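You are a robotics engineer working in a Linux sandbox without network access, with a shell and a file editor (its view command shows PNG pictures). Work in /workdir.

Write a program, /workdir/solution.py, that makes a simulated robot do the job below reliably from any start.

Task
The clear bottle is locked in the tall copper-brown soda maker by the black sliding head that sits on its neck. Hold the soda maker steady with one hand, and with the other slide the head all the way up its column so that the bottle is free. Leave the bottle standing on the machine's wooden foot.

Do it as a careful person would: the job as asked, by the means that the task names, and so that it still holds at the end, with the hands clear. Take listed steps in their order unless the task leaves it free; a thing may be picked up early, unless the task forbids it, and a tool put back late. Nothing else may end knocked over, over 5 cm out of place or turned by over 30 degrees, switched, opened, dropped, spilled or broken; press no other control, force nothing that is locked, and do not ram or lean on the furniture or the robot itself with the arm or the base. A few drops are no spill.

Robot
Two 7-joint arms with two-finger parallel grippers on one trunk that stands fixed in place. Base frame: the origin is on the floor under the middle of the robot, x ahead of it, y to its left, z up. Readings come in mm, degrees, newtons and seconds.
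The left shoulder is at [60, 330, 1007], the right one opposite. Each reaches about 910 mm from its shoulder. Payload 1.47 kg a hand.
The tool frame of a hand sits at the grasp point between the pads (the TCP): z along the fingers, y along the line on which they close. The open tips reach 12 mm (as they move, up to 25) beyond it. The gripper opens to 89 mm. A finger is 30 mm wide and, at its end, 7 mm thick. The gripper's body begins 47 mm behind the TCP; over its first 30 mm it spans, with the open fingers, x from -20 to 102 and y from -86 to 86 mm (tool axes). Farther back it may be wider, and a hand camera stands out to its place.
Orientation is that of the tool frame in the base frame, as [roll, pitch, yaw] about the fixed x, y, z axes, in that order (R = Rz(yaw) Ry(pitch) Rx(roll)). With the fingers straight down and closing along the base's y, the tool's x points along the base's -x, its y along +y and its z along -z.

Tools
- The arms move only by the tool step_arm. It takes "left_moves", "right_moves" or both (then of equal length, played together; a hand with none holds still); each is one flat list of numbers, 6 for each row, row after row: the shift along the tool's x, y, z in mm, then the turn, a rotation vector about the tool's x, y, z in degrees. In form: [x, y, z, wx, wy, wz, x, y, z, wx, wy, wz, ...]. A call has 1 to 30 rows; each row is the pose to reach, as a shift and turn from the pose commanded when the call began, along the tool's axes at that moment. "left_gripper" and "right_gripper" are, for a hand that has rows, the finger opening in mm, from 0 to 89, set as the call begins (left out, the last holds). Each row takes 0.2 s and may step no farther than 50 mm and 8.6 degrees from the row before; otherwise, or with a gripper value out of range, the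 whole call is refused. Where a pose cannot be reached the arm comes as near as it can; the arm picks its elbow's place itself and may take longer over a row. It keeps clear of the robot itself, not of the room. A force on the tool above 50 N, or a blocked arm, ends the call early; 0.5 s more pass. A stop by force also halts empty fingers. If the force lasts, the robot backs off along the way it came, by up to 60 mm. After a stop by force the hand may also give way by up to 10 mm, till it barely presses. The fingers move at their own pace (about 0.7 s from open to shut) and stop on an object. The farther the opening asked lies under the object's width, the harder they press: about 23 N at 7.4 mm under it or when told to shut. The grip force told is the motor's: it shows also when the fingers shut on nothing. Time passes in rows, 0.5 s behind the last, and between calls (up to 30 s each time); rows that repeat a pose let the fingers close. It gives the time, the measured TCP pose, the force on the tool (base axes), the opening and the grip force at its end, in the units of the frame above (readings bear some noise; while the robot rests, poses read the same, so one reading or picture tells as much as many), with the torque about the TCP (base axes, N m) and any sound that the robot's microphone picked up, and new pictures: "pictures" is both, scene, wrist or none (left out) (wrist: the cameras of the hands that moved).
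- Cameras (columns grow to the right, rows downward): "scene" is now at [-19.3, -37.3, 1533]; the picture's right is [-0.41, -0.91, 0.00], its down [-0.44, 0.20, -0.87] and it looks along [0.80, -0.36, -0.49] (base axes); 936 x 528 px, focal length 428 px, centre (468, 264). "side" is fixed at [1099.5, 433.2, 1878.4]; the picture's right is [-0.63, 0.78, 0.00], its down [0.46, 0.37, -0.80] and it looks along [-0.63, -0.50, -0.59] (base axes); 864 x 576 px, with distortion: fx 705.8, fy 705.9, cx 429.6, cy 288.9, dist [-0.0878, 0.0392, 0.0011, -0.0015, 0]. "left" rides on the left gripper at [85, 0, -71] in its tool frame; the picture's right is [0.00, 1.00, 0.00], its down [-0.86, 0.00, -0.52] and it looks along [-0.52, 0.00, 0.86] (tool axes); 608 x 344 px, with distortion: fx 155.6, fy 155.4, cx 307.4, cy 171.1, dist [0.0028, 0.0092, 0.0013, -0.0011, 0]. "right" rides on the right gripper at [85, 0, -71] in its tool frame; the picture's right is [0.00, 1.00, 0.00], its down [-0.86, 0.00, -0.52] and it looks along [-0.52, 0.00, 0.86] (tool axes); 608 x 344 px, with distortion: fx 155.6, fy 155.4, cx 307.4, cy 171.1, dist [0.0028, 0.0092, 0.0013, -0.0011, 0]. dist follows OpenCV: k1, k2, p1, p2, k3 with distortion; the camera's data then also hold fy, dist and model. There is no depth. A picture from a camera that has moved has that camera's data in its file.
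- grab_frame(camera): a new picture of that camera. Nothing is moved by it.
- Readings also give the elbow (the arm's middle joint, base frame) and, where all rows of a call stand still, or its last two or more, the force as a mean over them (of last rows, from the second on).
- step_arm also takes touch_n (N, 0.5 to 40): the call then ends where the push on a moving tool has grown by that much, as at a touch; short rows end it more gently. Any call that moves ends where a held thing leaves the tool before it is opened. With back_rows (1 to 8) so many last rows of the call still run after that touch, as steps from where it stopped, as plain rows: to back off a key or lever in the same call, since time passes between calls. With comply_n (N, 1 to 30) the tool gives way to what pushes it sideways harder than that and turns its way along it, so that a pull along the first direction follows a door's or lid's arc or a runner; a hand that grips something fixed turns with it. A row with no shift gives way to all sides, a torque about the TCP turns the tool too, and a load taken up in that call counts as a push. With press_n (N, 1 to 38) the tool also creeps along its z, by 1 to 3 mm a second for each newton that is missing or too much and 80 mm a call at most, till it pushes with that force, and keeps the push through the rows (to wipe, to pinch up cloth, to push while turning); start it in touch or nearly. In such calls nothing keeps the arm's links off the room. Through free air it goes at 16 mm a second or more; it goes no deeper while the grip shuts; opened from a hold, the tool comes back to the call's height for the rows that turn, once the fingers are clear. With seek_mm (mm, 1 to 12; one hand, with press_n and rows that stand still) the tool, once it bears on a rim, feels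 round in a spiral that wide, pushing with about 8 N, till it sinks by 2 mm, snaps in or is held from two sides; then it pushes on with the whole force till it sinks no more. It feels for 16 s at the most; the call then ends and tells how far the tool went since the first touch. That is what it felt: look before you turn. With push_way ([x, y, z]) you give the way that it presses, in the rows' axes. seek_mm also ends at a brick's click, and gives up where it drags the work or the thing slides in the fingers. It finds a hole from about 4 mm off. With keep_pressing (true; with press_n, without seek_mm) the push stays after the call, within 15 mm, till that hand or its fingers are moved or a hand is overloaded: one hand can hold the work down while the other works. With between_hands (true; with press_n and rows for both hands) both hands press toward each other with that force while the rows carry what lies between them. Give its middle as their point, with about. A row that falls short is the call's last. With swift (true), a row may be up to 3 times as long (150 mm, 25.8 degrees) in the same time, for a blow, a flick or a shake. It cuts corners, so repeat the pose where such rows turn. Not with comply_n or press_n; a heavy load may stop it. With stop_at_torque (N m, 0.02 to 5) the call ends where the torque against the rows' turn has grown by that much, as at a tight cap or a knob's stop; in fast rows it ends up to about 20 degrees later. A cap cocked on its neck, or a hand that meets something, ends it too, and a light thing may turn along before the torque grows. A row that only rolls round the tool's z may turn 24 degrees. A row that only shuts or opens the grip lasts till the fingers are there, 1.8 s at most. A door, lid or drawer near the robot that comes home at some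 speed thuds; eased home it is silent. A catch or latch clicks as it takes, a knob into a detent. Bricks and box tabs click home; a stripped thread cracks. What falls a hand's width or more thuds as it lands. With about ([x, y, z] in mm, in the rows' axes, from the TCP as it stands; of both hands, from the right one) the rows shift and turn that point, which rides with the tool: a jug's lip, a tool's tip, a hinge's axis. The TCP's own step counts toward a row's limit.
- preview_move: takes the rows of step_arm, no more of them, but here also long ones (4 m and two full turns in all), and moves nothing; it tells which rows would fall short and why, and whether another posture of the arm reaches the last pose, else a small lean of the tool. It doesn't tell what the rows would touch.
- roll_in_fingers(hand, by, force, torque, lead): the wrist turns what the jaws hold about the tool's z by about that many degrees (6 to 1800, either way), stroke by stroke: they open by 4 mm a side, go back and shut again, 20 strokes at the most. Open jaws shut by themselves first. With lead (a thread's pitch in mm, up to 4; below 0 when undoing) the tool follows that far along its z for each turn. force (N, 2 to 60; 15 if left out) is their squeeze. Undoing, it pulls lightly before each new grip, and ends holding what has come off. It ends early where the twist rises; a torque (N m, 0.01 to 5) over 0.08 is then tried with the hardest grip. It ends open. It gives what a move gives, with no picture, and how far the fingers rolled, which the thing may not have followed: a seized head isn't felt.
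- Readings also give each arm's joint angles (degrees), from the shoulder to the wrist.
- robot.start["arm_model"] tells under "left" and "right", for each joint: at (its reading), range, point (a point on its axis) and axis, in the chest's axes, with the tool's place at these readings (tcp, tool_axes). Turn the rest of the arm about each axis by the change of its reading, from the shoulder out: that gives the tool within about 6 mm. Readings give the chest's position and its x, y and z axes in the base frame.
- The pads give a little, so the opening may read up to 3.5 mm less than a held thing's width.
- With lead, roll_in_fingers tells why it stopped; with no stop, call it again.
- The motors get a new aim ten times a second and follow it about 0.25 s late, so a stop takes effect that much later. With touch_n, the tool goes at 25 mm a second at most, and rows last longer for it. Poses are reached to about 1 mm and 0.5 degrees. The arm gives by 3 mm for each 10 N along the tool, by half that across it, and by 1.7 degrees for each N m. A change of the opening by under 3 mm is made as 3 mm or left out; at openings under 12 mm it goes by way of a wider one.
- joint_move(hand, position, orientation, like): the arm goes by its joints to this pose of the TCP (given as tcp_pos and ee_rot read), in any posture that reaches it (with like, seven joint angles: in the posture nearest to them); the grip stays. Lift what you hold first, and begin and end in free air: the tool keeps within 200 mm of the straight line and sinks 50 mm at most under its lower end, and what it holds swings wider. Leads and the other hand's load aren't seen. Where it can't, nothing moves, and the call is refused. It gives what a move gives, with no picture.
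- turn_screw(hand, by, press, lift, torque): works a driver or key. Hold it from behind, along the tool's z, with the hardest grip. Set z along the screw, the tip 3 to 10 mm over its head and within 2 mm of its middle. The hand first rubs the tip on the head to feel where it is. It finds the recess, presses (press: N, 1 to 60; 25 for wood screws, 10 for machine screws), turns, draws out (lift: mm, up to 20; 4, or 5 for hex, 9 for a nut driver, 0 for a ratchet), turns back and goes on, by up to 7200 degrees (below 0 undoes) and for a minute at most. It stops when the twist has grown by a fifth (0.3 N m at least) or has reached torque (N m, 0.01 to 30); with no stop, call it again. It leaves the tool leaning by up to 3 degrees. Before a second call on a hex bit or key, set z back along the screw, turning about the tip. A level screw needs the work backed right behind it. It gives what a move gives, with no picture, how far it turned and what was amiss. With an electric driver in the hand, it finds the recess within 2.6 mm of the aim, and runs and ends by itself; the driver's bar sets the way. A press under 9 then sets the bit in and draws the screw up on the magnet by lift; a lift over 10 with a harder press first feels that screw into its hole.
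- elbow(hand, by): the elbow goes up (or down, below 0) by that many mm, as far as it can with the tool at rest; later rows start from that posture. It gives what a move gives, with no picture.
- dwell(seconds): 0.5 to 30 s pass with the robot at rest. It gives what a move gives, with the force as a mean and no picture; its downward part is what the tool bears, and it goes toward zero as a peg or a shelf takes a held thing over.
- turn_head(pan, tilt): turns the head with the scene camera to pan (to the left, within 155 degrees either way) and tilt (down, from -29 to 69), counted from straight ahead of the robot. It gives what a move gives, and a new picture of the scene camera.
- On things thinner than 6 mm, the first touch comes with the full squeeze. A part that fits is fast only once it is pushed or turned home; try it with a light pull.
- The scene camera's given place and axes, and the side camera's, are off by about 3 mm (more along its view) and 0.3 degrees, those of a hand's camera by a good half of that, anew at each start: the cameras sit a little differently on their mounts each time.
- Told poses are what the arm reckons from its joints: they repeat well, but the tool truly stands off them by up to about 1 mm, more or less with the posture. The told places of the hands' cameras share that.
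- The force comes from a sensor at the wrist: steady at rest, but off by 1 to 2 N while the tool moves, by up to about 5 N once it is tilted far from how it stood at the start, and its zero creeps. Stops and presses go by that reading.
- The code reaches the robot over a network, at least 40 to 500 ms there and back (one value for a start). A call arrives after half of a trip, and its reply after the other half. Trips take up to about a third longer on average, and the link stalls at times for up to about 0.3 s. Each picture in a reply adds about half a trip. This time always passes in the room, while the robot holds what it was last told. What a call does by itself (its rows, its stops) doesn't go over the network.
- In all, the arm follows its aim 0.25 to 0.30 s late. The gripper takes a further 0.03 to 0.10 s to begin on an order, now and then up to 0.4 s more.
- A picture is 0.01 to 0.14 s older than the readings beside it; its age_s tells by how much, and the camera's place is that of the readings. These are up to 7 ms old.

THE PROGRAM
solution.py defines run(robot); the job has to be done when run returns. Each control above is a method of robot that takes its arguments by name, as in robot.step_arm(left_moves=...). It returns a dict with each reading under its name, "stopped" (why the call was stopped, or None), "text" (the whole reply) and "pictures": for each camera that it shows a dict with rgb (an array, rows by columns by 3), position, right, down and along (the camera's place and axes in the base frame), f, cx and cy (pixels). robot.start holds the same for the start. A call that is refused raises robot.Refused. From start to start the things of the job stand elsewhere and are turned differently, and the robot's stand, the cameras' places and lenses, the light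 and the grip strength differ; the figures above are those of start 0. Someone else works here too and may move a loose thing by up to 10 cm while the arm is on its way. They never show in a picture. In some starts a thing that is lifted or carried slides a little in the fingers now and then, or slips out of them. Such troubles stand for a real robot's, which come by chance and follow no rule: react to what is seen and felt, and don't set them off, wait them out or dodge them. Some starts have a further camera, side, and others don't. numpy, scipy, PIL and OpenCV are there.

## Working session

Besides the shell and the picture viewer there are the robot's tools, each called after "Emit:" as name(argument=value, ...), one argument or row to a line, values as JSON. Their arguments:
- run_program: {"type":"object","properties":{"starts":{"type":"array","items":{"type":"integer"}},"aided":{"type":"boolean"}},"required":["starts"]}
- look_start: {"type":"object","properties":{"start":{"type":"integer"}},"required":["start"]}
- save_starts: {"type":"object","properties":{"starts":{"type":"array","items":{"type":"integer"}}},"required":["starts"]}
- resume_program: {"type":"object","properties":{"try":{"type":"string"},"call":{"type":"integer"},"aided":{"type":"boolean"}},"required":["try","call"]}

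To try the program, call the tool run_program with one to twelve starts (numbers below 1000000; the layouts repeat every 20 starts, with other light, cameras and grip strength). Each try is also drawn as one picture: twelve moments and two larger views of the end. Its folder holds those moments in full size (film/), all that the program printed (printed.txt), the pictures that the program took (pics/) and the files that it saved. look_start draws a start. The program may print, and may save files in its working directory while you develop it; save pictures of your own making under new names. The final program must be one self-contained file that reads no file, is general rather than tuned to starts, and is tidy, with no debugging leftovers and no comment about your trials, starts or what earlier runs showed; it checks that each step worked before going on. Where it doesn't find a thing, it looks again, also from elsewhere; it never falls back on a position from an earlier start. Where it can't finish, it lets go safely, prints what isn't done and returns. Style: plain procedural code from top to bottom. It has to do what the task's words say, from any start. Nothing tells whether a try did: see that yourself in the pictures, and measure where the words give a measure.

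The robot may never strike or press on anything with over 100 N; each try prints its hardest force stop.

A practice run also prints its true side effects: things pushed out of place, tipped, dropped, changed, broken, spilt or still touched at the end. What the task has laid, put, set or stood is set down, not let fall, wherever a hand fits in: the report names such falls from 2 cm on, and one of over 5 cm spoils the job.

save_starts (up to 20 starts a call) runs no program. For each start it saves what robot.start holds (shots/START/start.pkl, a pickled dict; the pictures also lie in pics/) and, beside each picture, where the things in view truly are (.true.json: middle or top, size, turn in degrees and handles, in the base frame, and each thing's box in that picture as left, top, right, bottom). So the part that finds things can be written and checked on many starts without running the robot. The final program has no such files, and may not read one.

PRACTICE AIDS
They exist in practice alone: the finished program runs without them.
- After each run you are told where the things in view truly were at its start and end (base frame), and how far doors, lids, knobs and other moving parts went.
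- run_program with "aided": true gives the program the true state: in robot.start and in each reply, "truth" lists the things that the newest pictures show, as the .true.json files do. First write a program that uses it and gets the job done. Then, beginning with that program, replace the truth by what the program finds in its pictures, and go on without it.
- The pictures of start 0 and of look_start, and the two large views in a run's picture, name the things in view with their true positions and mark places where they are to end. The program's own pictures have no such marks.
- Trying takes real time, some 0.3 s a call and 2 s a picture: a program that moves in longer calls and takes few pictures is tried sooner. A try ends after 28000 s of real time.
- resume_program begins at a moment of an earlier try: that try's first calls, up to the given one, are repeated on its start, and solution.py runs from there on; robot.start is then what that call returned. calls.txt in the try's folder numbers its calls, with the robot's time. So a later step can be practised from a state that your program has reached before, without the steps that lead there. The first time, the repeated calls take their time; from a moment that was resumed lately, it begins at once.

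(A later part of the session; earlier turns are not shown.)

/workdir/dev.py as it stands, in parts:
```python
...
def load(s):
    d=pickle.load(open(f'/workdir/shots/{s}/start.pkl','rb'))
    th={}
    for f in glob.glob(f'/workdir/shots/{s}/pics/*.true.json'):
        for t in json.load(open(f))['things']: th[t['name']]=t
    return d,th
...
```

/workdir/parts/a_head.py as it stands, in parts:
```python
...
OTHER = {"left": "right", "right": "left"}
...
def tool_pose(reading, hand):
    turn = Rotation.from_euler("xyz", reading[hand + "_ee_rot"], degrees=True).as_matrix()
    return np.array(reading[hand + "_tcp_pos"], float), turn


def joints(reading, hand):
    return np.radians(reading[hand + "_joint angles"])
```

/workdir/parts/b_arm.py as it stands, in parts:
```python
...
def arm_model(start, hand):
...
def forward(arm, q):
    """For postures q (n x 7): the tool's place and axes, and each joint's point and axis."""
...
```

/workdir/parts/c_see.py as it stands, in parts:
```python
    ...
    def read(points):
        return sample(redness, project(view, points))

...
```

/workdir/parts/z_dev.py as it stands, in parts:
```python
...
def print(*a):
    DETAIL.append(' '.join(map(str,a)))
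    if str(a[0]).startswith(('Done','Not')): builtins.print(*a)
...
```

```bash
cd /workdir && python summ2.py runs/011_start{0,9,11,12,57} && cut -c1-250 runs/011_start7/detail.txt | head -48
```

```text
011_start0 calls 39 Fmax 18 tilt 0 shift 8 turn 3 searches 1 [] []
   min agree 0.44 right cost 4.1 slant 90 None 140.0 True dev 2 | close [-0.8 -0.4 -5. -0.4 0. ] | left cost 1.7 slant -12 -1 110.0 True dev 2 | close [ 1.8 -1.8 -1.8 0.3 0. ] | slide (152.0, T) |
   rise 152.5 [-2.8 -2.7 -1.8 -0.6 0.6] 0.49/297 0.42/240 bottle [0.46/37, 0.38/29] | rise 152.7 [-1.1 -2.8 -1.8 -0.2 0.8] 0.50/297 0.41/242 0.53/62 bottle [0.47/37, 0.37/29, 0.16/18] |
011_start9 calls 39 Fmax 22 tilt 0 shift 3 turn 5 searches 1 [] []
   min agree 0.40 right cost 6.7 slant 70 None 140.0 True dev 3 | close [-0.8 2.1 -0.6 0.6 0. ] | left cost 3.1 slant -12 -1 110.0 True dev 4 | close [ 2.5 -2.5 -1.8 0.2 0. ] | slide (152.0, T) |
   rise 152.1 [-7.1 -2.6 -1.8 0. 0.2] 0.43/147 0.41/248 bottle [0.00/3, 0.35/30] | rise 152.4 [-2.3 -3.3 -1.8 0.4 0.5] 0.41/144 0.41/253 0.62/59 bottle [-0.00/3, 0.37/29, 0.18/13] |
011_start11 calls 39 Fmax 17 tilt 0 shift 7 turn 4 searches 1 [] []
   min agree 0.48 left cost 3.1 slant -82 None 140.0 True dev 7 | close [ 1.6 1.1 -1.5 0.8 0. ] | right cost 2.0 slant 12 -1 110.0 True dev 7 | close [ 0. 1.6 -2.4 -0.1 0. ] | slide (152.0, T) |
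   rise 152.2 [-1.5 0.3 -2.4 0.6 0.3] 0.54/299 0.45/259 bottle [0.47/36, 0.37/29] | rise 152.6 [ 0.6 0.3 -2.4 0.3 0.8] 0.54/310 0.62/57 0.46/262 bottle [0.47/36, 0.25/13, 0.33/29] |
011_start12 calls 37 Fmax 25 tilt 0 shift 2 turn 1 searches 1 [] []
   min agree 0.46 left cost 3.0 slant -90 None 140.0 True dev 3 | close [-1. 3.4 -1.8 0.8 0. ] | right cost 1.5 slant 0 -1 110.0 True dev 1 | close [-2.5 -0.6 -1.2 -0.3 0. ] | slide (152.0, T) |
   rise 157.3 [ 9.2 1.8 -1.2 -1.5 5.4] 0.46/310 0.40/260 bottle [0.23/36, 0.21/29] | rise 157.2 [ 8.4 1.8 -1.2 -0.6 5.3] 0.49/325 0.06/62 0.40/265 bottle [0.25/36, 0.02/18, 0.22/29] |
011_start57 calls 77 Fmax 18 tilt 1 shift 11 turn 8 searches 1 [] ['left hand out of reach, approached as far as the arm can: row 3 (row 3: the arm is stretched; short by 6.0 mm and 0.0 degrees)', 'left hand out of reach, approached as far as the arm can: row 1 (row 1: the arm is stretched; short by 5.0 mm and 0.0 degrees)', 'left hand out of reach, approached as far as the arm can: row 1 (row 1: the arm is stretched; short by 5.0 mm and 0.0 degrees)']
   min agree 0.42 right cost 10.0 slant 70 None 95.0 True dev 8 | close [-1.9 2.2 -0.6 1.8 0. ] | left cost 5.5 slant -36 -1 110.0 True dev 3 | close [ 0. 0.5 2.8 -1.3 0. ] | slide ((146.4977370395111), False) | left cost 2.5 slant -12 -1 110.0 True dev 3 | close [ 3.8 0.8 3. -0. 0.3] | slide ((150.59274189290113), T) |
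   rise 149.0 [ 2.8 -0. 2.8 -0.9 -0. ] 0.43/273 0.38/246 bottle [0.42/37, 0.23/30] | rise 152.2 [ 1.3 -0. 3. -0.1 0.3] 0.44/163 0.45/241 bottle [0.00/0, 0.33/29] | rise 152.2 [-0.2 -0. 3. -0.1 0.3] 0.44/165 0.46/246 0.60/61 bottle [0.00/0, 0.33/29, 0.16/16] |
SEARCH [-2.1  0.6 -1.8  0.5  0. ] 0.54/307
look right [-2.8  0.2 -1.6  0.6  0. ] 0.54/307 0.16/18
  t21 l[91.2, 403.6, 1230.3] F[-1, 0, 0] M[0.0, -0.1, -0.0] w89 [609, -162, 1144] 0 152.0  
  t25 l[309.2, 173.0, 1128.5] F[0, 0, 0] M[-0.0, -0.1, 0.0] w89 [609, -162, 1144] 0 152.0  
look left [-2.6  0.1 -1.4  0.6  0. ] 0.54/307 0.00/0
  t31 l[650.2, -1.0, 1147.2] F[0, 0, 1] M[0.1, 0.0, 0.0] w89 [609, -162, 1144] 0 152.0  
look left [-2.  -0.1 -0.9  0.6  0. ] 0.54/307 0.43/200
travel left cost 3.6 slant -100 None 140.0 arrived True dev 3
  t34 l[660.0, -79.2, 1130.3] F[1, 0, 0] M[0.1, 0.0, -0.1] w89 [609, -162, 1144] 0 152.0  
look left [-2.2  0.4 -0.7  0.8  0. ] 0.52/304 0.46/138
close [-2.5  0.5  0.6  1.4  0. ]
  t40 l[667.4, -136.9, 1119.4] F[0, 0, 0] M[0.1, 0.0, -0.0] w89 [609, -162, 1144] 0 152.0  
  t41 l[667.2, -136.7, 1119.5] F[1, -1, 0] M[-0.0, -0.2, 0.2] w67 [609, -162, 1144] 0 152.0  
  t49 r[158.1, -518.7, 1103.8] F[0, 0, 0] M[0.0, 0.1, -0.1] w28 [609, -162, 1144] 0 152.0  
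  t52 r[273.0, -558.5, 1146.3] F[0, 0, -1] M[-0.0, -0.0, -0.0] w28 [609, -163, 1144] 0 152.0  
look right [-2.5 -0.3 -1.2  0.7  0. ] 0.52/305 0.00/0
  t59 r[422.4, -289.7, 1199.9] F[-1, 0, -1] M[0.0, -0.1, 0.2] w28 [609, -163, 1144] 0 152.0  
  t60 r[404.1, -200.3, 1169.2] F[-1, 0, 0] M[0.0, -0.1, 0.1] w28 [609, -163, 1144] 0 152.0  
look right [-4.7  2.2 -3.5  0.6  0. ] 0.54/293 0.50/300
travel right cost 2.6 slant -12 1 110.0 arrived True dev 3
  t64 r[482.3, -197.3, 1165.1] F[-1, 0, -1] M[0.0, -0.1, 0.1] w28 [610, -163, 1144] 0 152.0  
look right [-2.9  1.6 -3.2  0.1  0. ] 0.49/283 0.55/251
close [-1.1  0.6 -3.5  0.1  0. ]
  t68 r[514.3, -193.9, 1164.0] F[-1, 0, -1] M[0.0, -0.1, 0.1] w28 [610, -164, 1144] 0 152.0  
  t70 r[514.5, -193.3, 1168.5] F[-2, 0, 4] M[0.1, -0.0, 0.1] w10 [610, -164, 1144] 0 152.0  
  t72 l[667.0, -136.4, 1119.3] F[4, -2, 10] M[-0.3, 0.9, -0.0] w66 [610, -164, 1144] 0 152.0  
  t73 l[666.6, -136.4, 1119.0] F[2, 0, 13] M[-0.3, 1.1, 0.1] w67 r[514.2, -193.5, 1168.7] F[0, 0, -9] M[0.2, 0.0, 0.0] w10 [610, -164, 1144] 0 152.0  
  t75 l[666.5, -136.4, 1118.9] F[1, 1, 14] M[0.0, 1.2, -0.5] w67 r[513.7, -192.9, 1169.2] F[0, -1, -19] M[0.3, 0.2, 0.4] w10 [609, -163, 1144] 0 151.9  
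  t76 l[666.0, -136.6, 1118.6] F[4, 0, 18] M[-0.2, 1.1, -0.3] w67 r[513.0, -192.4, 1169.2] F[0, -2, -22] M[0.3, 0.1, -0.1] w10 [609, -163, 1144] 0 151.8  
  t78 l[664.8, -136.7, 1117.9] F[4, 0, 21] M[-0.1, 1.2, -0.4] w68 r[511.8, -191.7, 1170.3] F[0, -2, -22] M[0.4, 0.1, -0.1] w10 [608, -163, 1144] 0 151.0  
  t82 l[662.6, -136.6, 1118.2] F[-3, 2, 2] M[0.0, 0.6, -0.0] w68 r[510.2, -190.4, 1207.8] F[0, 0, -11] M[0.2, -0.3, 0.1] w10 [605, -162, 1145] 1 115.8 stopped in row 12 (right hand): the arm was blocked; the commanded pose is now the measure 
  t85 l[658.9, -138.1, 1119.0] F[-4, 1, 2] M[-0.2, 0.4, 0.2] w68 r[509.3, -188.6, 1217.3] F[1, 0, -10] M[0.1, -0.4, -0.2] w11 [602, -163, 1149] 3 115.1 stopped in row 12 (right hand): the arm was blocked; the commanded pose is now the measure 
  t89 l[655.1, -140.2, 1119.2] F[-4, 0, 2] M[-0.0, 0.6, -0.1] w68 r[510.0, -188.3, 1234.9] F[2, 0, -10] M[0.2, -0.3, -0.0] w11 [600, -164, 1153] 6 105.2 stopped in row 12 (right hand): the arm was blocked; the commanded pose is now the measure 
  t92 l[652.2, -142.0, 1119.3] F[-4, 2, 2] M[-0.0, 0.6, -0.2] w69 r[512.7, -188.1, 1243.1] F[2, -1, -9] M[0.2, -0.3, 0.2] w11 [598, -165, 1156] 8 105.0 stopped in row 12 (right hand): the arm was blocked; the commanded pose is now the measure 
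  t96 l[649.1, -143.6, 1119.0] F[-4, 0, 2] M[-0.0, 0.6, 0.0] w69 r[514.0, -187.4, 1250.1] F[2, 0, -9] M[0.1, -0.5, -0.1] w12 [597, -166, 1159] 11 104.8 stopped in row 12 (right hand): the arm was blocked; the commanded pose is now the measure 
  t100 l[645.8, -144.9, 1118.5] F[-5, 0, 2] M[-0.2, 0.7, 0.2] w69 r[515.7, -185.9, 1256.0] F[3, 0, -8] M[0.1, -0.4, -0.2] w12 [595, -166, 1161] 13 104.7 stopped in row 12 (right hand): the arm was blocked; the commanded pose is now the measure 
  t103 l[642.0, -145.8, 1117.8] F[-7, 1, 2] M[-0.0, 0.8, 0.1] w69 r[517.0, -183.9, 1261.8] F[4, 0, -10] M[0.3, -0.4, -0.3] w12 [592, -166, 1162] 15 104.6 stopped in row 12 (right hand): the arm was blocked; the commanded pose is now the measure 
  t107 l[639.2, -145.9, 1117.1] F[-6, 0, 1] M[0.0, 0.9, -0.3] w69 r[519.4, -181.9, 1266.9] F[4, -1, -9] M[0.5, -0.4, 0.1] w13 [591, -165, 1163] 18 104.4 stopped in row 11 (right hand): the arm was blocked; the commanded pose is now the measure 
  t110 l[636.8, -146.5, 1116.0] F[-6, 0, 1] M[0.0, 0.7, -0.1] w69 r[521.4, -180.4, 1270.8] F[5, 0, -10] M[0.4, -0.3, 0.0] w13 [590, -165, 1164] 20 104.3 stopped in row 10 (right hand): the arm was blocked; the commanded pose is now the measure 
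  t113 l[633.4, -147.9, 1114.7] F[-5, -1, 0] M[0.0, 0.8, -0.1] w69 r[523.2, -179.1, 1274.8] F[2, -1, -12] M[0.4, -0.3, -0.0] w13 [588, -166, 1165] 22 104.2 stopped in row 10 (right hand): the arm was blocked; the commanded pose is now the measure 
  t116 l[629.9, -149.1, 1113.2] F[-5, 0, 0] M[0.1, 0.7, -0.1] w69 r[525.1, -177.7, 1278.0] F[4, -1, -11] M[0.4, -0.3, -0.1] w13 [586, -166, 1165] 24 104.1 stopped in row 9 (right hand): the arm was blocked; the commanded pose is now the measured 
  t118 l[629.2, -148.5, 1113.0] F[-4, 0, 7] M[-0.3, 1.6, -0.0] w69 r[526.6, -175.3, 1280.5] F[3, 0, -26] M[0.4, -0.2, -0.0] w14 [586, -165, 1165] 25 104.0  
  t120 l[629.7, -148.6, 1112.8] F[-2, 0, 7] M[-0.2, 1.6, -0.1] w69 r[527.1, -175.9, 1280.4] F[2, 0, -25] M[0.2, -0.2, 0.1] w14 [587, -165, 1165] 25 103.8  
  t122 l[629.8, -148.9, 1112.7] F[-4, -1, 3] M[-0.1, 1.4, 0.2] w69 r[526.9, -176.4, 1280.1] F[2, 0, -17] M[0.1, -0.3, -0.2] w13 [587, -166, 1165] 25 103.7  
slide (np.float64(115.76576056024578), False)
  t124 r[526.8, -176.3, 1280.8] F[-1, 0, -1] M[0.0, -0.2, 0.0] w45 [587, -169, 1164] 25 103.7  
  t126 r[440.5, -178.2, 1355.8] F[-2, 0, -1] M[0.0, -0.3, 0.0] w45 [587, -169, 1164] 25 103.7  
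rise 112.6 [-31.1  11.7  -3.5 -15.5  64.3] 0.10/264 0.13/282 bottle ['0.13/35', '0.09/22']
```

View /workdir/runs/011_start7/film.png

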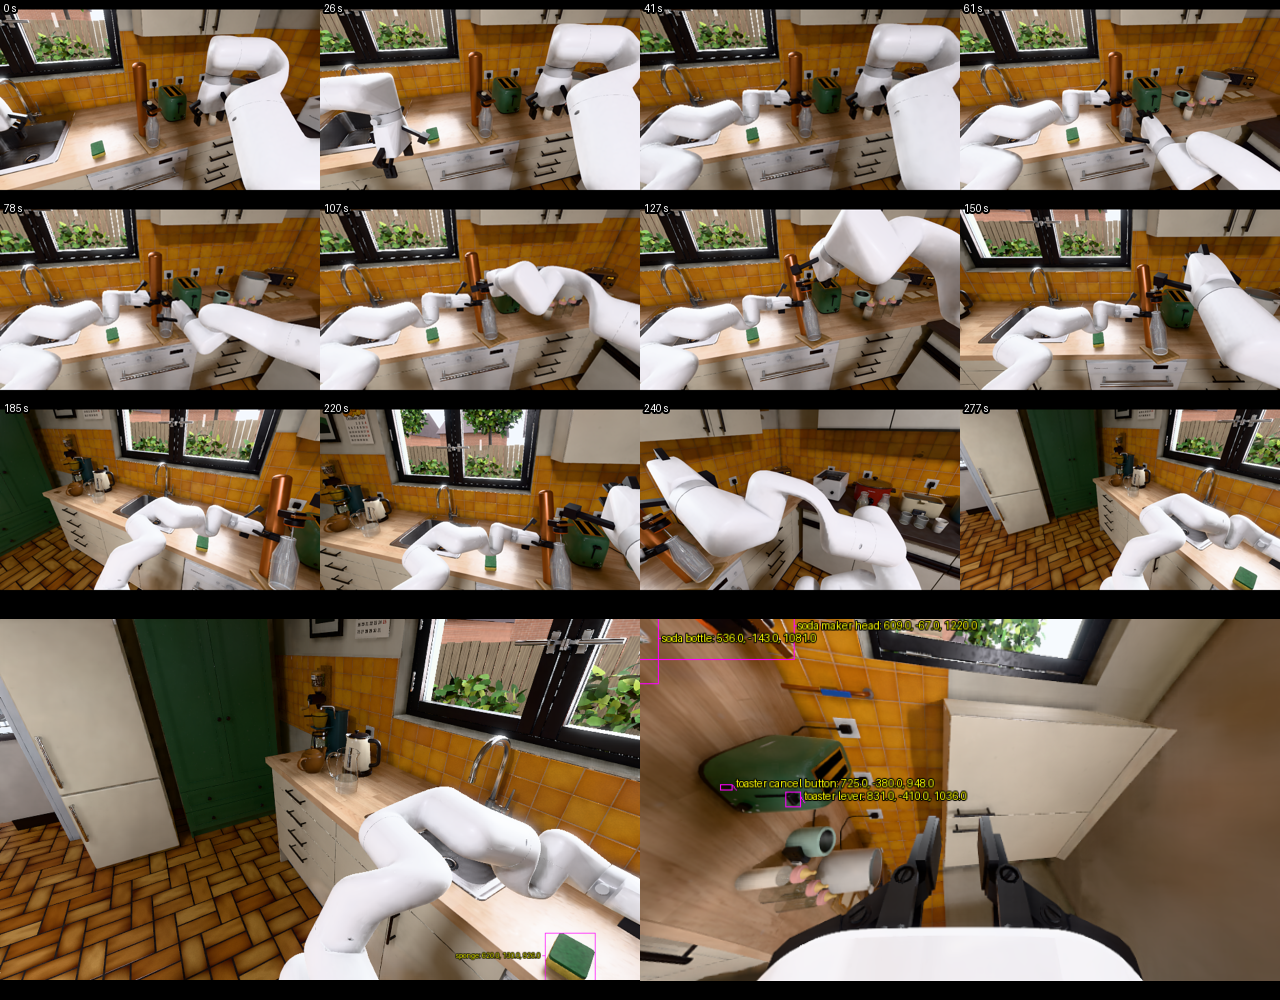

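```bash
cd /workdir && cat > lift.py <<'E'
import sys,pickle
exec(open('parts/a_head.py').read()+open('parts/b_arm.py').read())
np.set_printoptions(linewidth=250,suppress=True,precision=1)
run=sys.argv[1];N=int(sys.argv[2])
start,LOG=pickle.load(open(f'runs/{run}/log.pkl','rb'));arms={h:arm_model(start,h) for h in OTHER}
shut=[(i,h) for i,(n,k,r) in enumerate(LOG) for h in OTHER if k.get(h+'_gripper')==0]
i0,L=shut[1];p0,R0=tool_pose(LOG[i0][2],L);q0=joints(LOG[i0][2],L);cmd=0
print(run,L,np.degrees(q0))
for n,k,r in LOG[i0-1:i0+N]:
    p,R=tool_pose(r,L);q=joints(r,L);tcp,tool,pts,ax=forward(arms[L],q[None]);F=np.array(r[L+'_contact_force'])
    cmd+=(R@np.array(k.get(L+'_moves',[0]*6)[-6:-3]))[2]
    arm_=np.cross(ax[0],tcp[0]-pts[0])
    print('cmd %.1f dz %.1f'%(cmd,p[2]-p0[2]),'rot',Rotation.from_matrix(R@R0.T).as_rotvec(degrees=True),'F',F,'dq',np.degrees(q-q0),'tau',arm_@F/1000,(r['stopped'] or '')[:48])
E
python lift.py 011_start7 10; python lift.py 010_start14 8; python lift.py 011_start12 7; python - <<'E'
import pickle
start,LOG=pickle.load(open('/workdir/runs/011_start7/log.pkl','rb'))
print([r['text'] for n,k,r in LOG if r['stopped']][0][:1500])
E
```

```text
011_start7 right [  35.4  -36.5  -15.4  146.1 -146.9   27.4   50.3]
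cmd -0.4 dz -4.5 rot [-0.4  0.6 -0. ] F [-1.3  0.  -0.7] dq [-0.2  0.2  0.   0.2  0.2 -0.5 -0.4] tau [ 0.2  0.1  0.1  0.6  0.  -0.3 -0. ] 
cmd -0.4 dz 0.0 rot [0. 0. 0.] F [-1.7 -0.2  3.6] dq [0. 0. 0. 0. 0. 0. 0.] tau [ 0.1 -1.9  0.5 -1.9 -0.1  0.6  0. ] 
cmd -0.4 dz 0.0 rot [ 0.  -0.1  0. ] F [-1.5 -1.1  3.4] dq [ 0.1  0.   0.   0.  -0.1  0.   0.1] tau [-0.3 -1.8  0.1 -1.9 -0.1  0.7  0. ] 
cmd 6.6 dz 0.2 rot [-0.1  0.6 -0. ] F [-0.2 -0.3 -8.7] dq [-0.3  0.   0.2 -0.3  0.9 -1.  -0.8] tau [-0.1  3.9 -0.9  5.2  0.2 -1.6 -0. ] 
cmd 13.6 dz 0.7 rot [-0.2  1.3 -0.1] F [ -0.1  -1.2 -19.2] dq [-1.   0.   0.7 -0.7  2.5 -2.  -2.1] tau [-0.5  8.5 -2.1 11.3  0.5 -3.3 -0. ] 
cmd 20.6 dz 0.7 rot [-0.3  1.7 -0.1] F [ -0.5  -1.7 -22. ] dq [-1.3  0.   1.  -0.9  3.4 -2.5 -2.8] tau [-0.7  9.7 -2.5 13.   0.6 -3.8 -0. ] 
cmd 27.6 dz 1.8 rot [-0.5  2.2 -0.3] F [  0.3  -1.9 -21.9] dq [-1.9 -0.1  1.5 -1.1  4.8 -3.2 -4. ] tau [-0.9  9.8 -2.6 12.9  0.5 -3.5 -0. ] 
cmd 77.6 dz 39.3 rot [-0.8  3.2 -0.3] F [  0.   -0.1 -11.2] dq [ -7.4  -0.2   5.2  -6.3  13.4 -10.5 -11.6] tau [-0.   5.2 -0.6  6.7 -0.  -1.7 -0. ] stopped in row 12 (right hand): the arm was bloc
cmd 127.5 dz 48.8 rot [-1.9  6.7 -0.5] F [ 0.6  0.1 -9.6] dq [-13.9   0.7   8.8  -8.9  25.1 -16.8 -22. ] tau [-0.   4.6 -0.2  5.7 -0.2 -1.  -0. ] stopped in row 12 (right hand): the arm was bloc
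cmd 177.4 dz 66.4 rot [-3.  10.1 -0.7] F [  2.3   0.1 -10.3] dq [-25.6   1.1  15.3 -10.3  47.3 -24.9 -42.1] tau [-0.3  5.3  0.1  6.  -0.6 -0.1 -0. ] stopped in row 12 (right hand): the arm was bloc
cmd 227.3 dz 74.6 rot [-4.2 13.9 -0.8] F [ 2.3 -1.  -9.3] dq [-18.8   0.5  11.3  -8.4  72.8 -20.4 -69.6] tau [-0.8  4.9 -0.8  5.5 -0.4  1.2 -0. ] stopped in row 12 (right hand): the arm was bloc
010_start14 left [ 121.   -33.7  -74.3  123.3 -145.6   44.1   28.5]
cmd 0.3 dz 1.1 rot [-0.3 -0.1  0.1] F [ 3.8  1.8 -2.8] dq [ 0.1 -0.1  0.   0.  -0.2  0.2  0.2] tau [-2.2 -0.5 -3.   0.   0.5  0.6 -0. ] 
cmd 0.3 dz 0.0 rot [0. 0. 0.] F [ 3.5  1.2 -2.7] dq [0. 0. 0. 0. 0. 0. 0.] tau [-1.8 -0.4 -2.6  0.2  0.4  0.4 -0. ] 
cmd 0.3 dz 0.0 rot [ 0.   0.1 -0. ] F [ 3.   2.3 -5.3] dq [ 0.   0.   0.   0.   0.1 -0.1 -0.1] tau [-2.2 -0.5 -3.8  1.5  0.7  0.2 -0. ] 
cmd 7.3 dz 1.6 rot [ 0.2  0.4 -0.1] F [  2.7   1.8 -14.7] dq [ 0.  -0.6  0.3  0.   0.8 -0.1 -1.3] tau [-1.8 -0.2 -6.8  6.3  1.7 -0.9 -0. ] 
cmd 14.3 dz 8.1 rot [ 0.2  0.4 -0.1] F [  2.4   2.8 -20.9] dq [-0.5 -0.4  1.1 -0.6  1.8 -0.8 -2.1] tau [-2.3 -0.1 -9.2  9.4  2.3 -1.4 -0. ] 
cmd 21.3 dz 15.2 rot [ 0.2  0.4 -0.2] F [  3.    1.7 -21.1] dq [-1.1 -0.3  1.9 -1.2  2.7 -1.5 -3. ] tau [-1.9  0.2 -9.1  9.6  2.2 -1.5 -0. ] 
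cmd 66.3 dz 60.3 rot [ 0.2  0.4 -0.3] F [  1.9   1.  -21.5] dq [-3.7  1.1  5.8 -5.9  9.8 -5.4 -9.2] tau [-1.2  0.9 -8.3 10.5  2.  -1.2 -0. ] 
cmd 111.3 dz 105.1 rot [ 0.2  0.3 -0.2] F [  1.6   0.8 -20.4] dq [ -4.7   2.2   8.3 -10.9  17.6  -7.9 -16.6] tau [-1.   1.1 -7.5 10.3  1.7 -0.6 -0. ] 
cmd 151.2 dz 144.8 rot [ 0.2  0.5 -0.3] F [  1.8   1.  -21. ] dq [ -4.7   3.    9.7 -15.7  24.8  -9.7 -24. ] tau [-1.1  1.  -7.7 10.5  1.6  0.1 -0. ] 
011_start12 right [-26.9 -15.2  23.7 132.  116.9  56.8 -33.9]
cmd -2.2 dz -1.1 rot [-0.3  0.   0.1] F [-3.3 -2.2 -1.4] dq [ 0.  -0.1  0.   0.  -0.2  0.  -0.1] tau [-0.8  0.3 -0.7  1.3 -0.3 -0.3  0. ] 
cmd -2.2 dz 0.0 rot [0. 0. 0.] F [-2.4 -3.9 -0.5] dq [0. 0. 0. 0. 0. 0. 0.] tau [-1.8  0.2 -1.9  0.8  0.  -0.6 -0. ] 
cmd -2.2 dz 0.0 rot [-0.   0.  -0.1] F [-1.  -2.7  0.2] dq [ 0.   0.   0.   0.   0.2 -0.2 -0.1] tau [-1.3 -0.  -1.4  0.1  0.1 -0.4 -0. ] 
cmd 4.8 dz 0.3 rot [-0.3  0.4 -0.1] F [ -0.8  -3.8 -16.2] dq [ 0.1 -0.2  0.  -0.2 -0.4 -0.6  0.7] tau [-1.9  7.  -0.5  9.2 -2.  -2.9  0. ] 
cmd 11.8 dz 2.8 rot [-0.6  0.9 -0.3] F [ -0.5  -1.1 -23.2] dq [ 0.2 -0.7  0.1 -0.4 -1.1 -1.3  1.7] tau [-0.5  9.8  1.7 12.9 -3.1 -3.2  0. ] 
cmd 18.8 dz 13.8 rot [-0.4  0.7 -0.1] F [ -2.5  -1.9 -22.4] dq [-2.2 -1.6  1.8 -1.2 -1.8 -0.7  3.7] tau [-0.7  8.9  1.6 12.7 -3.2 -2.9  0. ] 
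cmd 68.8 dz 63.6 rot [-0.2  0.6 -0.1] F [ -1.    0.8 -23.1] dq [-1.9 -3.9  0.7 -5.9 -5.9 -2.2 11.8] tau [ 0.6  9.2  3.3 12.8 -3.4 -1.9  0. ] 
cmd 118.8 dz 113.5 rot [-0.2  0.6  0. ] F [ -2.7   0.3 -23.2] dq [ -1.8  -4.7  -0.1 -11.7 -10.8  -3.4  19.8] tau [ 0.5  8.9  3.3 12.9 -3.5 -1.   0. ] 
clock: 81.5
left_tcp_pos: [662.6, -136.6, 1118.2]
left_ee_rot: [-170.4, -78.1, -91.8]
left_contact_force: [-3.2, 1.6, 1.8]
left_mean force: [0.36, 1.35, 20.8]
left_moment: [0.05, 0.56, -0.04]
left_gripper_width: 68.0
left_finger_force: 27.8
left_joint angles: [28.0, 32.9, -3.1, 75.9, 90.3, 55.4, -106.9]
left_elbow: [241.0, 237.0, 1224.1]
right_tcp_pos: [510.2, -190.4, 1207.8]
right_ee_rot: [92.9, 0.4, 97.8]
right_contact_force: [0.0, -0.1, -11.2]
right_mean force: [2.64, -1.88, -22.03]
right_moment: [0.23, -0.29, 0.11]
right_gripper_width: 10.4
right_finger_force: 27.9
right_joint angles: [28.0, -36.7, -10.2, 139.8, -133.5, 16.9, 38.7]
right_elbow: [-54.0, -400.8, 1272.9]
left joints allow a turn about the tool's z of: [60.0, -280.0]
right joints allow a turn about the tool's z of: [210.0, -270.0]
chest position: [-0.2, -0.0, 1007.1]
chest axes: [[1.0, -0.0001, 0.0001], [0.0001, 1.0, 0.0002], [-0.0001, -0.0002, 1.0]]
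head pan, tilt: [-12.1, 31.5]
stops so far: 1
stopped in row 12 (right hand): the arm was blocked; the commanded pose is now the measured one
```

```bash
cd /workdir && cat build.sh && cat parts/a_head.py && cat parts/d_job.py
```

```text
#!/bin/sh
cat parts/a_head.py parts/b_arm.py parts/c_see.py parts/d_job.py > solution.py
[ "$1" = dev ] && cat parts/z_dev.py >> solution.py
python -c "import solution"
"""Free the bottle in the soda maker: one hand grips the column, the other slides the head up by its tab.

Lengths are in mm. A place of the machine is (x, y, z, facing, rise): the middle of its foot's underside,
the direction from the column to the tab (radians), and how far the head stands above its locked height.
"""
import itertools

import cv2
import numpy as np
from scipy.spatial.transform import Rotation

# The machine in its own axes: u forward, v to the side, w up from the counter.
FOOT = (-98.0, 100.0, 58.0, 0.0, 16.0, 3.0)      # boxes: u from, u to, half width, w from, w to, rounding
HEAD = (-25.0, 70.0, 21.0, 243.0, 272.0, 7.0)
TAB = (70.0, 90.0, 29.5, 253.5, 263.0, 0.0)
COLUMN = (-60.0, 33.0, 16.0, 465.0, 15.0)        # upright cylinders: u, radius, w from, w to, rounding on top
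COLLAR = (45.0, 27.0, 223.0, 243.0, 0.0)
BUTTON = (25.0, 12.0, 272.0, 283.0, 0.0)
BOTTLE = (45.0, 40.0, 16.0, 142.0, 0.0)
NECK = (20.0, 200.0)                             # radius and height where the bottle's shoulder ends
TRAVEL = 152.0

# The kitchen, as far as the arms have to keep off it.
COUNTER = 910.0
KEEP_OUT = (((480, -2000, 0), (2000, 2000, COUNTER + 110)),        # the counter and low things on it
            ((715, -2000, 0), (2000, 2000, COUNTER + 185)),        # appliances toward the wall
            ((560, -2000, 0), (2000, -520, COUNTER + 185)),        # bottles near the corner
            ((750, -2000, 1470), (2000, 2000, 3000)),              # wall cupboards
            ((850, 300, 0), (2000, 2000, 3000)),                   # the tap
            ((1060, -2000, 0), (2000, 2000, 3000)),                # the wall
            ((-2000, -2000, 0), (2000, -850, COUNTER + 350)),      # the side counter
            ((-2000, -2000, 0), (-400, 2000, 3000)),               # what stands behind the robot
            ((-200, -500, 0), (200, 500, 760)),                    # the robot's own table, mast and head
            ((-110, -40, 0), (-10, 40, 1500)),
            ((-150, -120, 1460), (30, 120, 1650)))

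# The grips.
HOLD_HEIGHT = 208.0                 # beside the bottle's neck, under the head
HOLD_TILT = np.radians(12.0)
HOLD_SHORT = (9.0, 6.0)             # the grasp point stays before the column's axis: beside the bottle, and further back
HOLD_STANDOFFS = ((140.0, 0.0), (95.0, 1.0))    # how far out the straight way in begins, and the price of that
TAB_STANDOFFS = ((110.0, 0.0), (75.0, 1.0))
HOLD_RETREAT = 130.0
OPEN, TAB_OPENING, TAB_RELEASE = 89.0, 28.0, 45.0
COLUMN_WIDTHS = (58.0, 75.0)        # what the opening reads with the column, or the tab, between the fingers
TAB_WIDTHS = (6.0, 14.0)
TIP = 25.0                          # nearly shut fingers reach this far beyond the grasp point
TIP_GAP = 4.0                       # left between the finger tips and the head's face
WAY_STEPS = 26                      # poses on the way to a standoff

# Forces while the head slides, in newtons.
LEAST_PRESS, MOST_PRESS = 13.0, 22.0
MOST_PULL = 42.0

# Seeing.
STAND, SLIDER, FLASK = 0, 1, 2      # the parts of the outline: foot and column, sliding head, bottle
BLURS = (2.2, 1.2, 0.7)
FINGERS_BEGIN = 0.15                # a hand's own fingers fill its picture from this far below the middle, per focal length
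ENOUGH = 80                         # points of the outline that have to be in sight
AGREES = 0.36                       # the least mean agreement of the outline with pictures that show the machine
BOTTLE_AGREES = 0.15

OTHER = {"left": "right", "right": "left"}
UP = np.array([0.0, 0.0, 1.0])


class Unfinished(Exception):
    """The job cannot go on; the text says what is missing."""


def unit(v):
    return v / np.linalg.norm(v, axis=-1, keepdims=True)


def level(angle):
    return np.array([np.cos(angle), np.sin(angle), 0.0])


def machine_axes(place):
    return np.column_stack([level(place[3]), level(place[3] + np.pi / 2), UP])


def to_base(place, points):
    return np.asarray(points, float) @ machine_axes(place).T + place[:3]


def to_machine(place, points):
    return (np.asarray(points, float) - place[:3]) @ machine_axes(place)


def tool_pose(reading, hand):
    turn = Rotation.from_euler("xyz", reading[hand + "_ee_rot"], degrees=True).as_matrix()
    return np.array(reading[hand + "_tcp_pos"], float), turn


def joints(reading, hand):
    return np.radians(reading[hand + "_joint angles"])




def face(robot, place):
    """Turn the robot's head so that the whole machine is in the middle of its picture."""
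    toward = place[:3] + COLUMN[3] / 2 * UP - robot.start["pictures"]["scene"]["position"]
    return robot.turn_head(pan=float(np.degrees(np.arctan2(toward[1], toward[0]))),
                           tilt=float(np.degrees(np.arctan2(-toward[2], np.hypot(*toward[:2])))))


def take_views(robot, arms, hands):
    """A reading at rest, and the views of the scene camera and of these hands' cameras."""
    reading = robot.step_arm(pictures="both", **{hand + "_moves": [0.0] * 6 for hand in hands})
    return reading, [make_view(arms, reading, name) for name in ("scene", *hands)]


def look_around(robot, arms, rise):
    """Search for the machine with the head turned this way and that, and with the hands' cameras."""
    for pan, tilt in ((0, 28), (-30, 28), (30, 28), (-15, 38), (15, 20), (-60, 28), (60, 28)):
        robot.turn_head(pan=pan, tilt=tilt)
        views = take_views(robot, arms, OTHER)[1]
        place = search(views, rise)
        if convincing(views, place):
            face(robot, place)
            return place
    raise Unfinished("the soda maker is not to be seen")


def find_machine(robot, arms):
    """The machine's place at the outset, with the head turned to it."""
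    views = [make_view(arms, robot.start, "scene")]
    place = search(views, 0.0)
    if not convincing(views, place):
        return look_around(robot, arms, 0.0)
    face(robot, place)
    return place


def look(robot, arms, hand, place):
    """A reading, the machine's place as the pictures show it now, and the views; it may have been moved."""
    reading, views = take_views(robot, arms, [hand])
    if match(views, place)[1] < ENOUGH:
        return reading, place, views
    found = fit(views, place, (7, 7, 3, 0.05, 0))
    if not convincing(views, found):
        found = search(views, place[4])
    if not convincing(views, found):
        found = look_around(robot, arms, place[4])
    return reading, found, views


def look_closely(robot, arms, hand, place):
    """A reading and the machine's place as this hand's own camera has it."""
    reading, place, views = look(robot, arms, hand, place)
    close = fit(views[1:], place, (3, 3, 2, 0.02, 0), BLURS[1:])
    return reading, close if convincing(views[1:], close) and apart(close, place) < 12 else place


def apart(place, other):
    """How far the column or the tab lies from where it does at the other place."""
    ends = [(COLUMN[0], 0, 0), (TAB[1], 0, 0)]
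    return np.linalg.norm(to_base(place, ends) - to_base(other, ends), axis=1).max()


# ---------------------------------------------------------------- moving the hands

def move(robot, reading, hand, poses, stride, **options):
    """Lead the tool through the poses in straight steps of at most `stride`; it ends where a call is stopped."""
    while poses:
        here, axes = last = tool_pose(reading, hand)
        steps = []
        for position, turn in poses:
            shift, spin = position - last[0], Rotation.from_matrix(last[1].T @ turn).as_rotvec()
            count = int(max(np.linalg.norm(shift) / stride, np.degrees(np.linalg.norm(spin)) / 6) + 0.999) or 1
            steps += [(last[0] + share * shift, last[1] @ Rotation.from_rotvec(share * spin).as_matrix())
                      for share in np.arange(1, count + 1) / count]
            last = position, turn
        rows = [np.r_[(position - here) @ axes, Rotation.from_matrix(axes.T @ turn).as_rotvec(degrees=True)]
                for position, turn in steps[:20]]
        reading = robot.step_arm(**{hand + "_moves": np.ravel(rows).tolist()}, **options)
        poses = [] if reading["stopped"] or miss(reading, hand, steps[:20][-1]) > 25 else steps[20:]
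    return reading


def miss(reading, hand, pose):
    return np.linalg.norm(tool_pose(reading, hand)[0] - pose[0])


def nudge(robot, reading, twists, count):
    """Shift and turn the hands' aims (base axes; mm and degrees) in so many rows, then rest to feel the forces."""
    shares = np.r_[np.arange(1, count + 1) / count, 1, 1]
    return robot.step_arm(**{
        hand + "_moves": np.outer(shares, (np.reshape(twist, (2, 3)) @ tool_pose(reading, hand)[1]).ravel()).ravel().tolist()
        for hand, twist in twists.items()})


def set_fingers(robot, hand, opening):
    return robot.step_arm(**{hand + "_moves": [0.0] * 6, hand + "_gripper": opening})


def draw_back(robot, hand, opening, distance):
    """Open the fingers and take the hand straight back."""
    reading = set_fingers(robot, hand, opening)
    position, turn = tool_pose(reading, hand)
    return move(robot, reading, hand, [(position - distance * turn[:, 2], turn)], 12)


def travel(robot, arms, reading, hand, plan, place, opening):
    """Follow the plan's way with a look at the machine after each leg; also tells whether the plan still holds."""
    poses, found = list(zip(*plan["way"])), place
    for first, last in ((1, 2 * WAY_STEPS // 3), (2 * WAY_STEPS // 3 + 1, WAY_STEPS)):
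        reading = move(robot, reading, hand, poses[first:last + 1], 35, **{hand + "_gripper": opening})
        stopped = reading["stopped"]
        reading, found, _ = look(robot, arms, hand, found)
        meant, real = arm_balls(arms[hand], np.array([plan["course"][last], joints(reading, hand)]))[0]
        if stopped or np.linalg.norm(real - meant, axis=1).max() > 45 or apart(found, place) > 25:
            return reading, found, False
    return reading, found, True


def close_on(robot, arms, reading, hand, place, pose_at, near, widths):
    """From the standoff go in, with a last look from `near`, and shut; tells whether the fingers hold the thing."""
    reading = move(robot, reading, hand, [pose_at(place, near)], 15)
    reading, found = look_closely(robot, arms, hand, place)
    if apart(found, place) > 15:
        return reading, found, False
    reading = move(robot, reading, hand, [pose_at(found, near - 8), pose_at(found, 0)], 4, touch_n=6)
    if miss(reading, hand, pose_at(found, 0)) > 5:
        return reading, found, False
    reading = set_fingers(robot, hand, 0)
    return reading, found, holds(reading, hand, widths)


def holds(reading, hand, widths):
    return widths[0] < reading[hand + "_gripper_width"] < widths[1]


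# ---------------------------------------------------------------- the job

def grip_column(robot, arms, reading, place, engaged):
    """Take the column with whichever hand suits; gives that hand, a reading and the machine's place."""
    for _ in range(6):
        hand, plan = choose_hold(arms, reading, place)
        reading, place, arrived = travel(robot, arms, reading, hand, plan, place, OPEN)
        if not arrived:
            continue
        engaged[hand] = (OPEN, HOLD_RETREAT)
        reading, place, gripped = close_on(robot, arms, reading, hand, place,
                                           lambda at, back: hold_pose(at, plan["slant"], back), 60, COLUMN_WIDTHS)
        if gripped:
            return hand, reading, place
        draw_back(robot, hand, *engaged.pop(hand))
        reading, place, _ = look(robot, arms, hand, place)
    raise Unfinished("no hand got hold of the column")


def pinch_tab(robot, arms, reading, hand, place, engaged):
    """Take the head's tab between the fingers; gives a reading and the machine's place."""
    for seed in range(6):
        plan = choose_way(arms, reading, hand, tab_options(place), place, seed)
        if not plan:
            continue
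        reading, place, arrived = travel(robot, arms, reading, hand, plan, place, TAB_OPENING)
        if not arrived:
            continue
        engaged[hand] = (TAB_RELEASE, plan["standoff"])
        reading, place, pinched = close_on(robot, arms, reading, hand, place,
                                           lambda at, back: tab_pose(at, plan["slant"], plan["roll"], back), 35, TAB_WIDTHS)
        if pinched:
            return reading, place
        draw_back(robot, hand, *engaged.pop(hand))
        reading, place, views = look(robot, arms, hand, place)
        place = find_rise(views, place)
    raise Unfinished("the other hand did not get hold of the head's tab")


def slide_up(robot, reading, holder, lifter, place):
    """Pull the head up to its stop while the holder bears down against the pull.

    Gives the head's rise as the arm has it, and whether the stop was felt. Both hands end nearly unloaded.
    """
    ahead, aside, _ = machine_axes(place).T
    bear = np.r_[-0.75 * UP + 0.15 * ahead, 0.13 * aside]    # the change of the holder's aim for each newton downward
    lift = np.r_[UP, 0, 0, 0]
    locked = tab_pose(np.r_[place[:4], 0], 0, 1)[0][2]
    rest = reading

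    def state(now):
        pull = rest[lifter + "_contact_force"][2] - now[lifter + "_contact_force"][2]
        press = now[holder + "_contact_force"][2] - rest[holder + "_contact_force"][2]
        return tool_pose(now, lifter)[0][2] - locked, max(pull, 0), max(press, 0)

    reading = nudge(robot, reading, {holder: LEAST_PRESS * bear}, 5)
    rise, pull, press = state(reading)
    lag = 0.0    # how far the hand has fallen behind its aim near the top
    for _ in range(30):
        gripping = holds(reading, lifter, TAB_WIDTHS) and holds(reading, holder, COLUMN_WIDTHS)
        if not gripping or lag > 3.2 or pull > MOST_PULL or rise > TRAVEL + 8:
            break
        step = np.clip(TRAVEL - 5 - rise, 2.5, 7 if rise < place[4] + 5 else 50)
        lacking = np.clip(pull, LEAST_PRESS, MOST_PRESS) - press
        more = min(lacking, 8) if lacking > 2 else 0
        reading = nudge(robot, reading, {lifter: step * lift, holder: more * bear}, max(2, int(step / 5)))
        before, (rise, pull, press) = rise, state(reading)
        lag = max(0, lag + step - (rise - before)) if before > TRAVEL - 6 else 0
    for share in (0.0, 0.8):
        _, pull, press = state(reading)
        reading = nudge(robot, reading, {lifter: -0.45 * pull * lift, holder: -share * press * bear}, 3)
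    return min(rise, TRAVEL), lag > 3.2


def free_bottle(robot, engaged):
    arms = {hand: arm_model(robot.start, hand) for hand in OTHER}
    place = find_machine(robot, arms)
    reading, place, _ = look(robot, arms, "right", place)

    holder, reading, place = grip_column(robot, arms, reading, place, engaged)
    lifter = OTHER[holder]
    for _ in range(4):
        reading, place = pinch_tab(robot, arms, reading, lifter, place, engaged)
        rise, at_stop = slide_up(robot, reading, holder, lifter, place)
        draw_back(robot, lifter, *engaged.pop(lifter))
        reading, views = take_views(robot, arms, [lifter])
        place = find_rise(views, fit(views, np.r_[place[:4], rise], (5, 5, 0, 0.04, 0)))
        if place[4] > TRAVEL - (6 if at_stop else 2):
            break
        if not holds(reading, holder, COLUMN_WIDTHS):
            raise Unfinished("the column has slipped from the hand, and the head is not all the way up")
    else:
        raise Unfinished(f"the head stands {TRAVEL - place[4]:.0f} mm short of the top")

    draw_back(robot, holder, *engaged.pop(holder))
    reading, views = take_views(robot, arms, OTHER)
    place = find_rise(views, fit(views, place, (5, 5, 0, 0.04, 0)))
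    if place[4] < TRAVEL - 6:
        raise Unfinished(f"the head has sunk by {TRAVEL - place[4]:.0f} mm")
    if match(views, place, parts=(FLASK,))[0] < BOTTLE_AGREES:
        raise Unfinished("the head is up, but the bottle is not seen standing on the foot")


def run(robot):
    engaged = {}    # the hands that are at the machine, each with its opening and distance for letting go
    try:
        free_bottle(robot, engaged)
        print("Done: the head is all the way up and the bottle stands free on the foot.")
    except (Unfinished, robot.Refused) as trouble:
        for hand in reversed(engaged):
            draw_back(robot, hand, *engaged[hand])
        print("Not done:", trouble)
```

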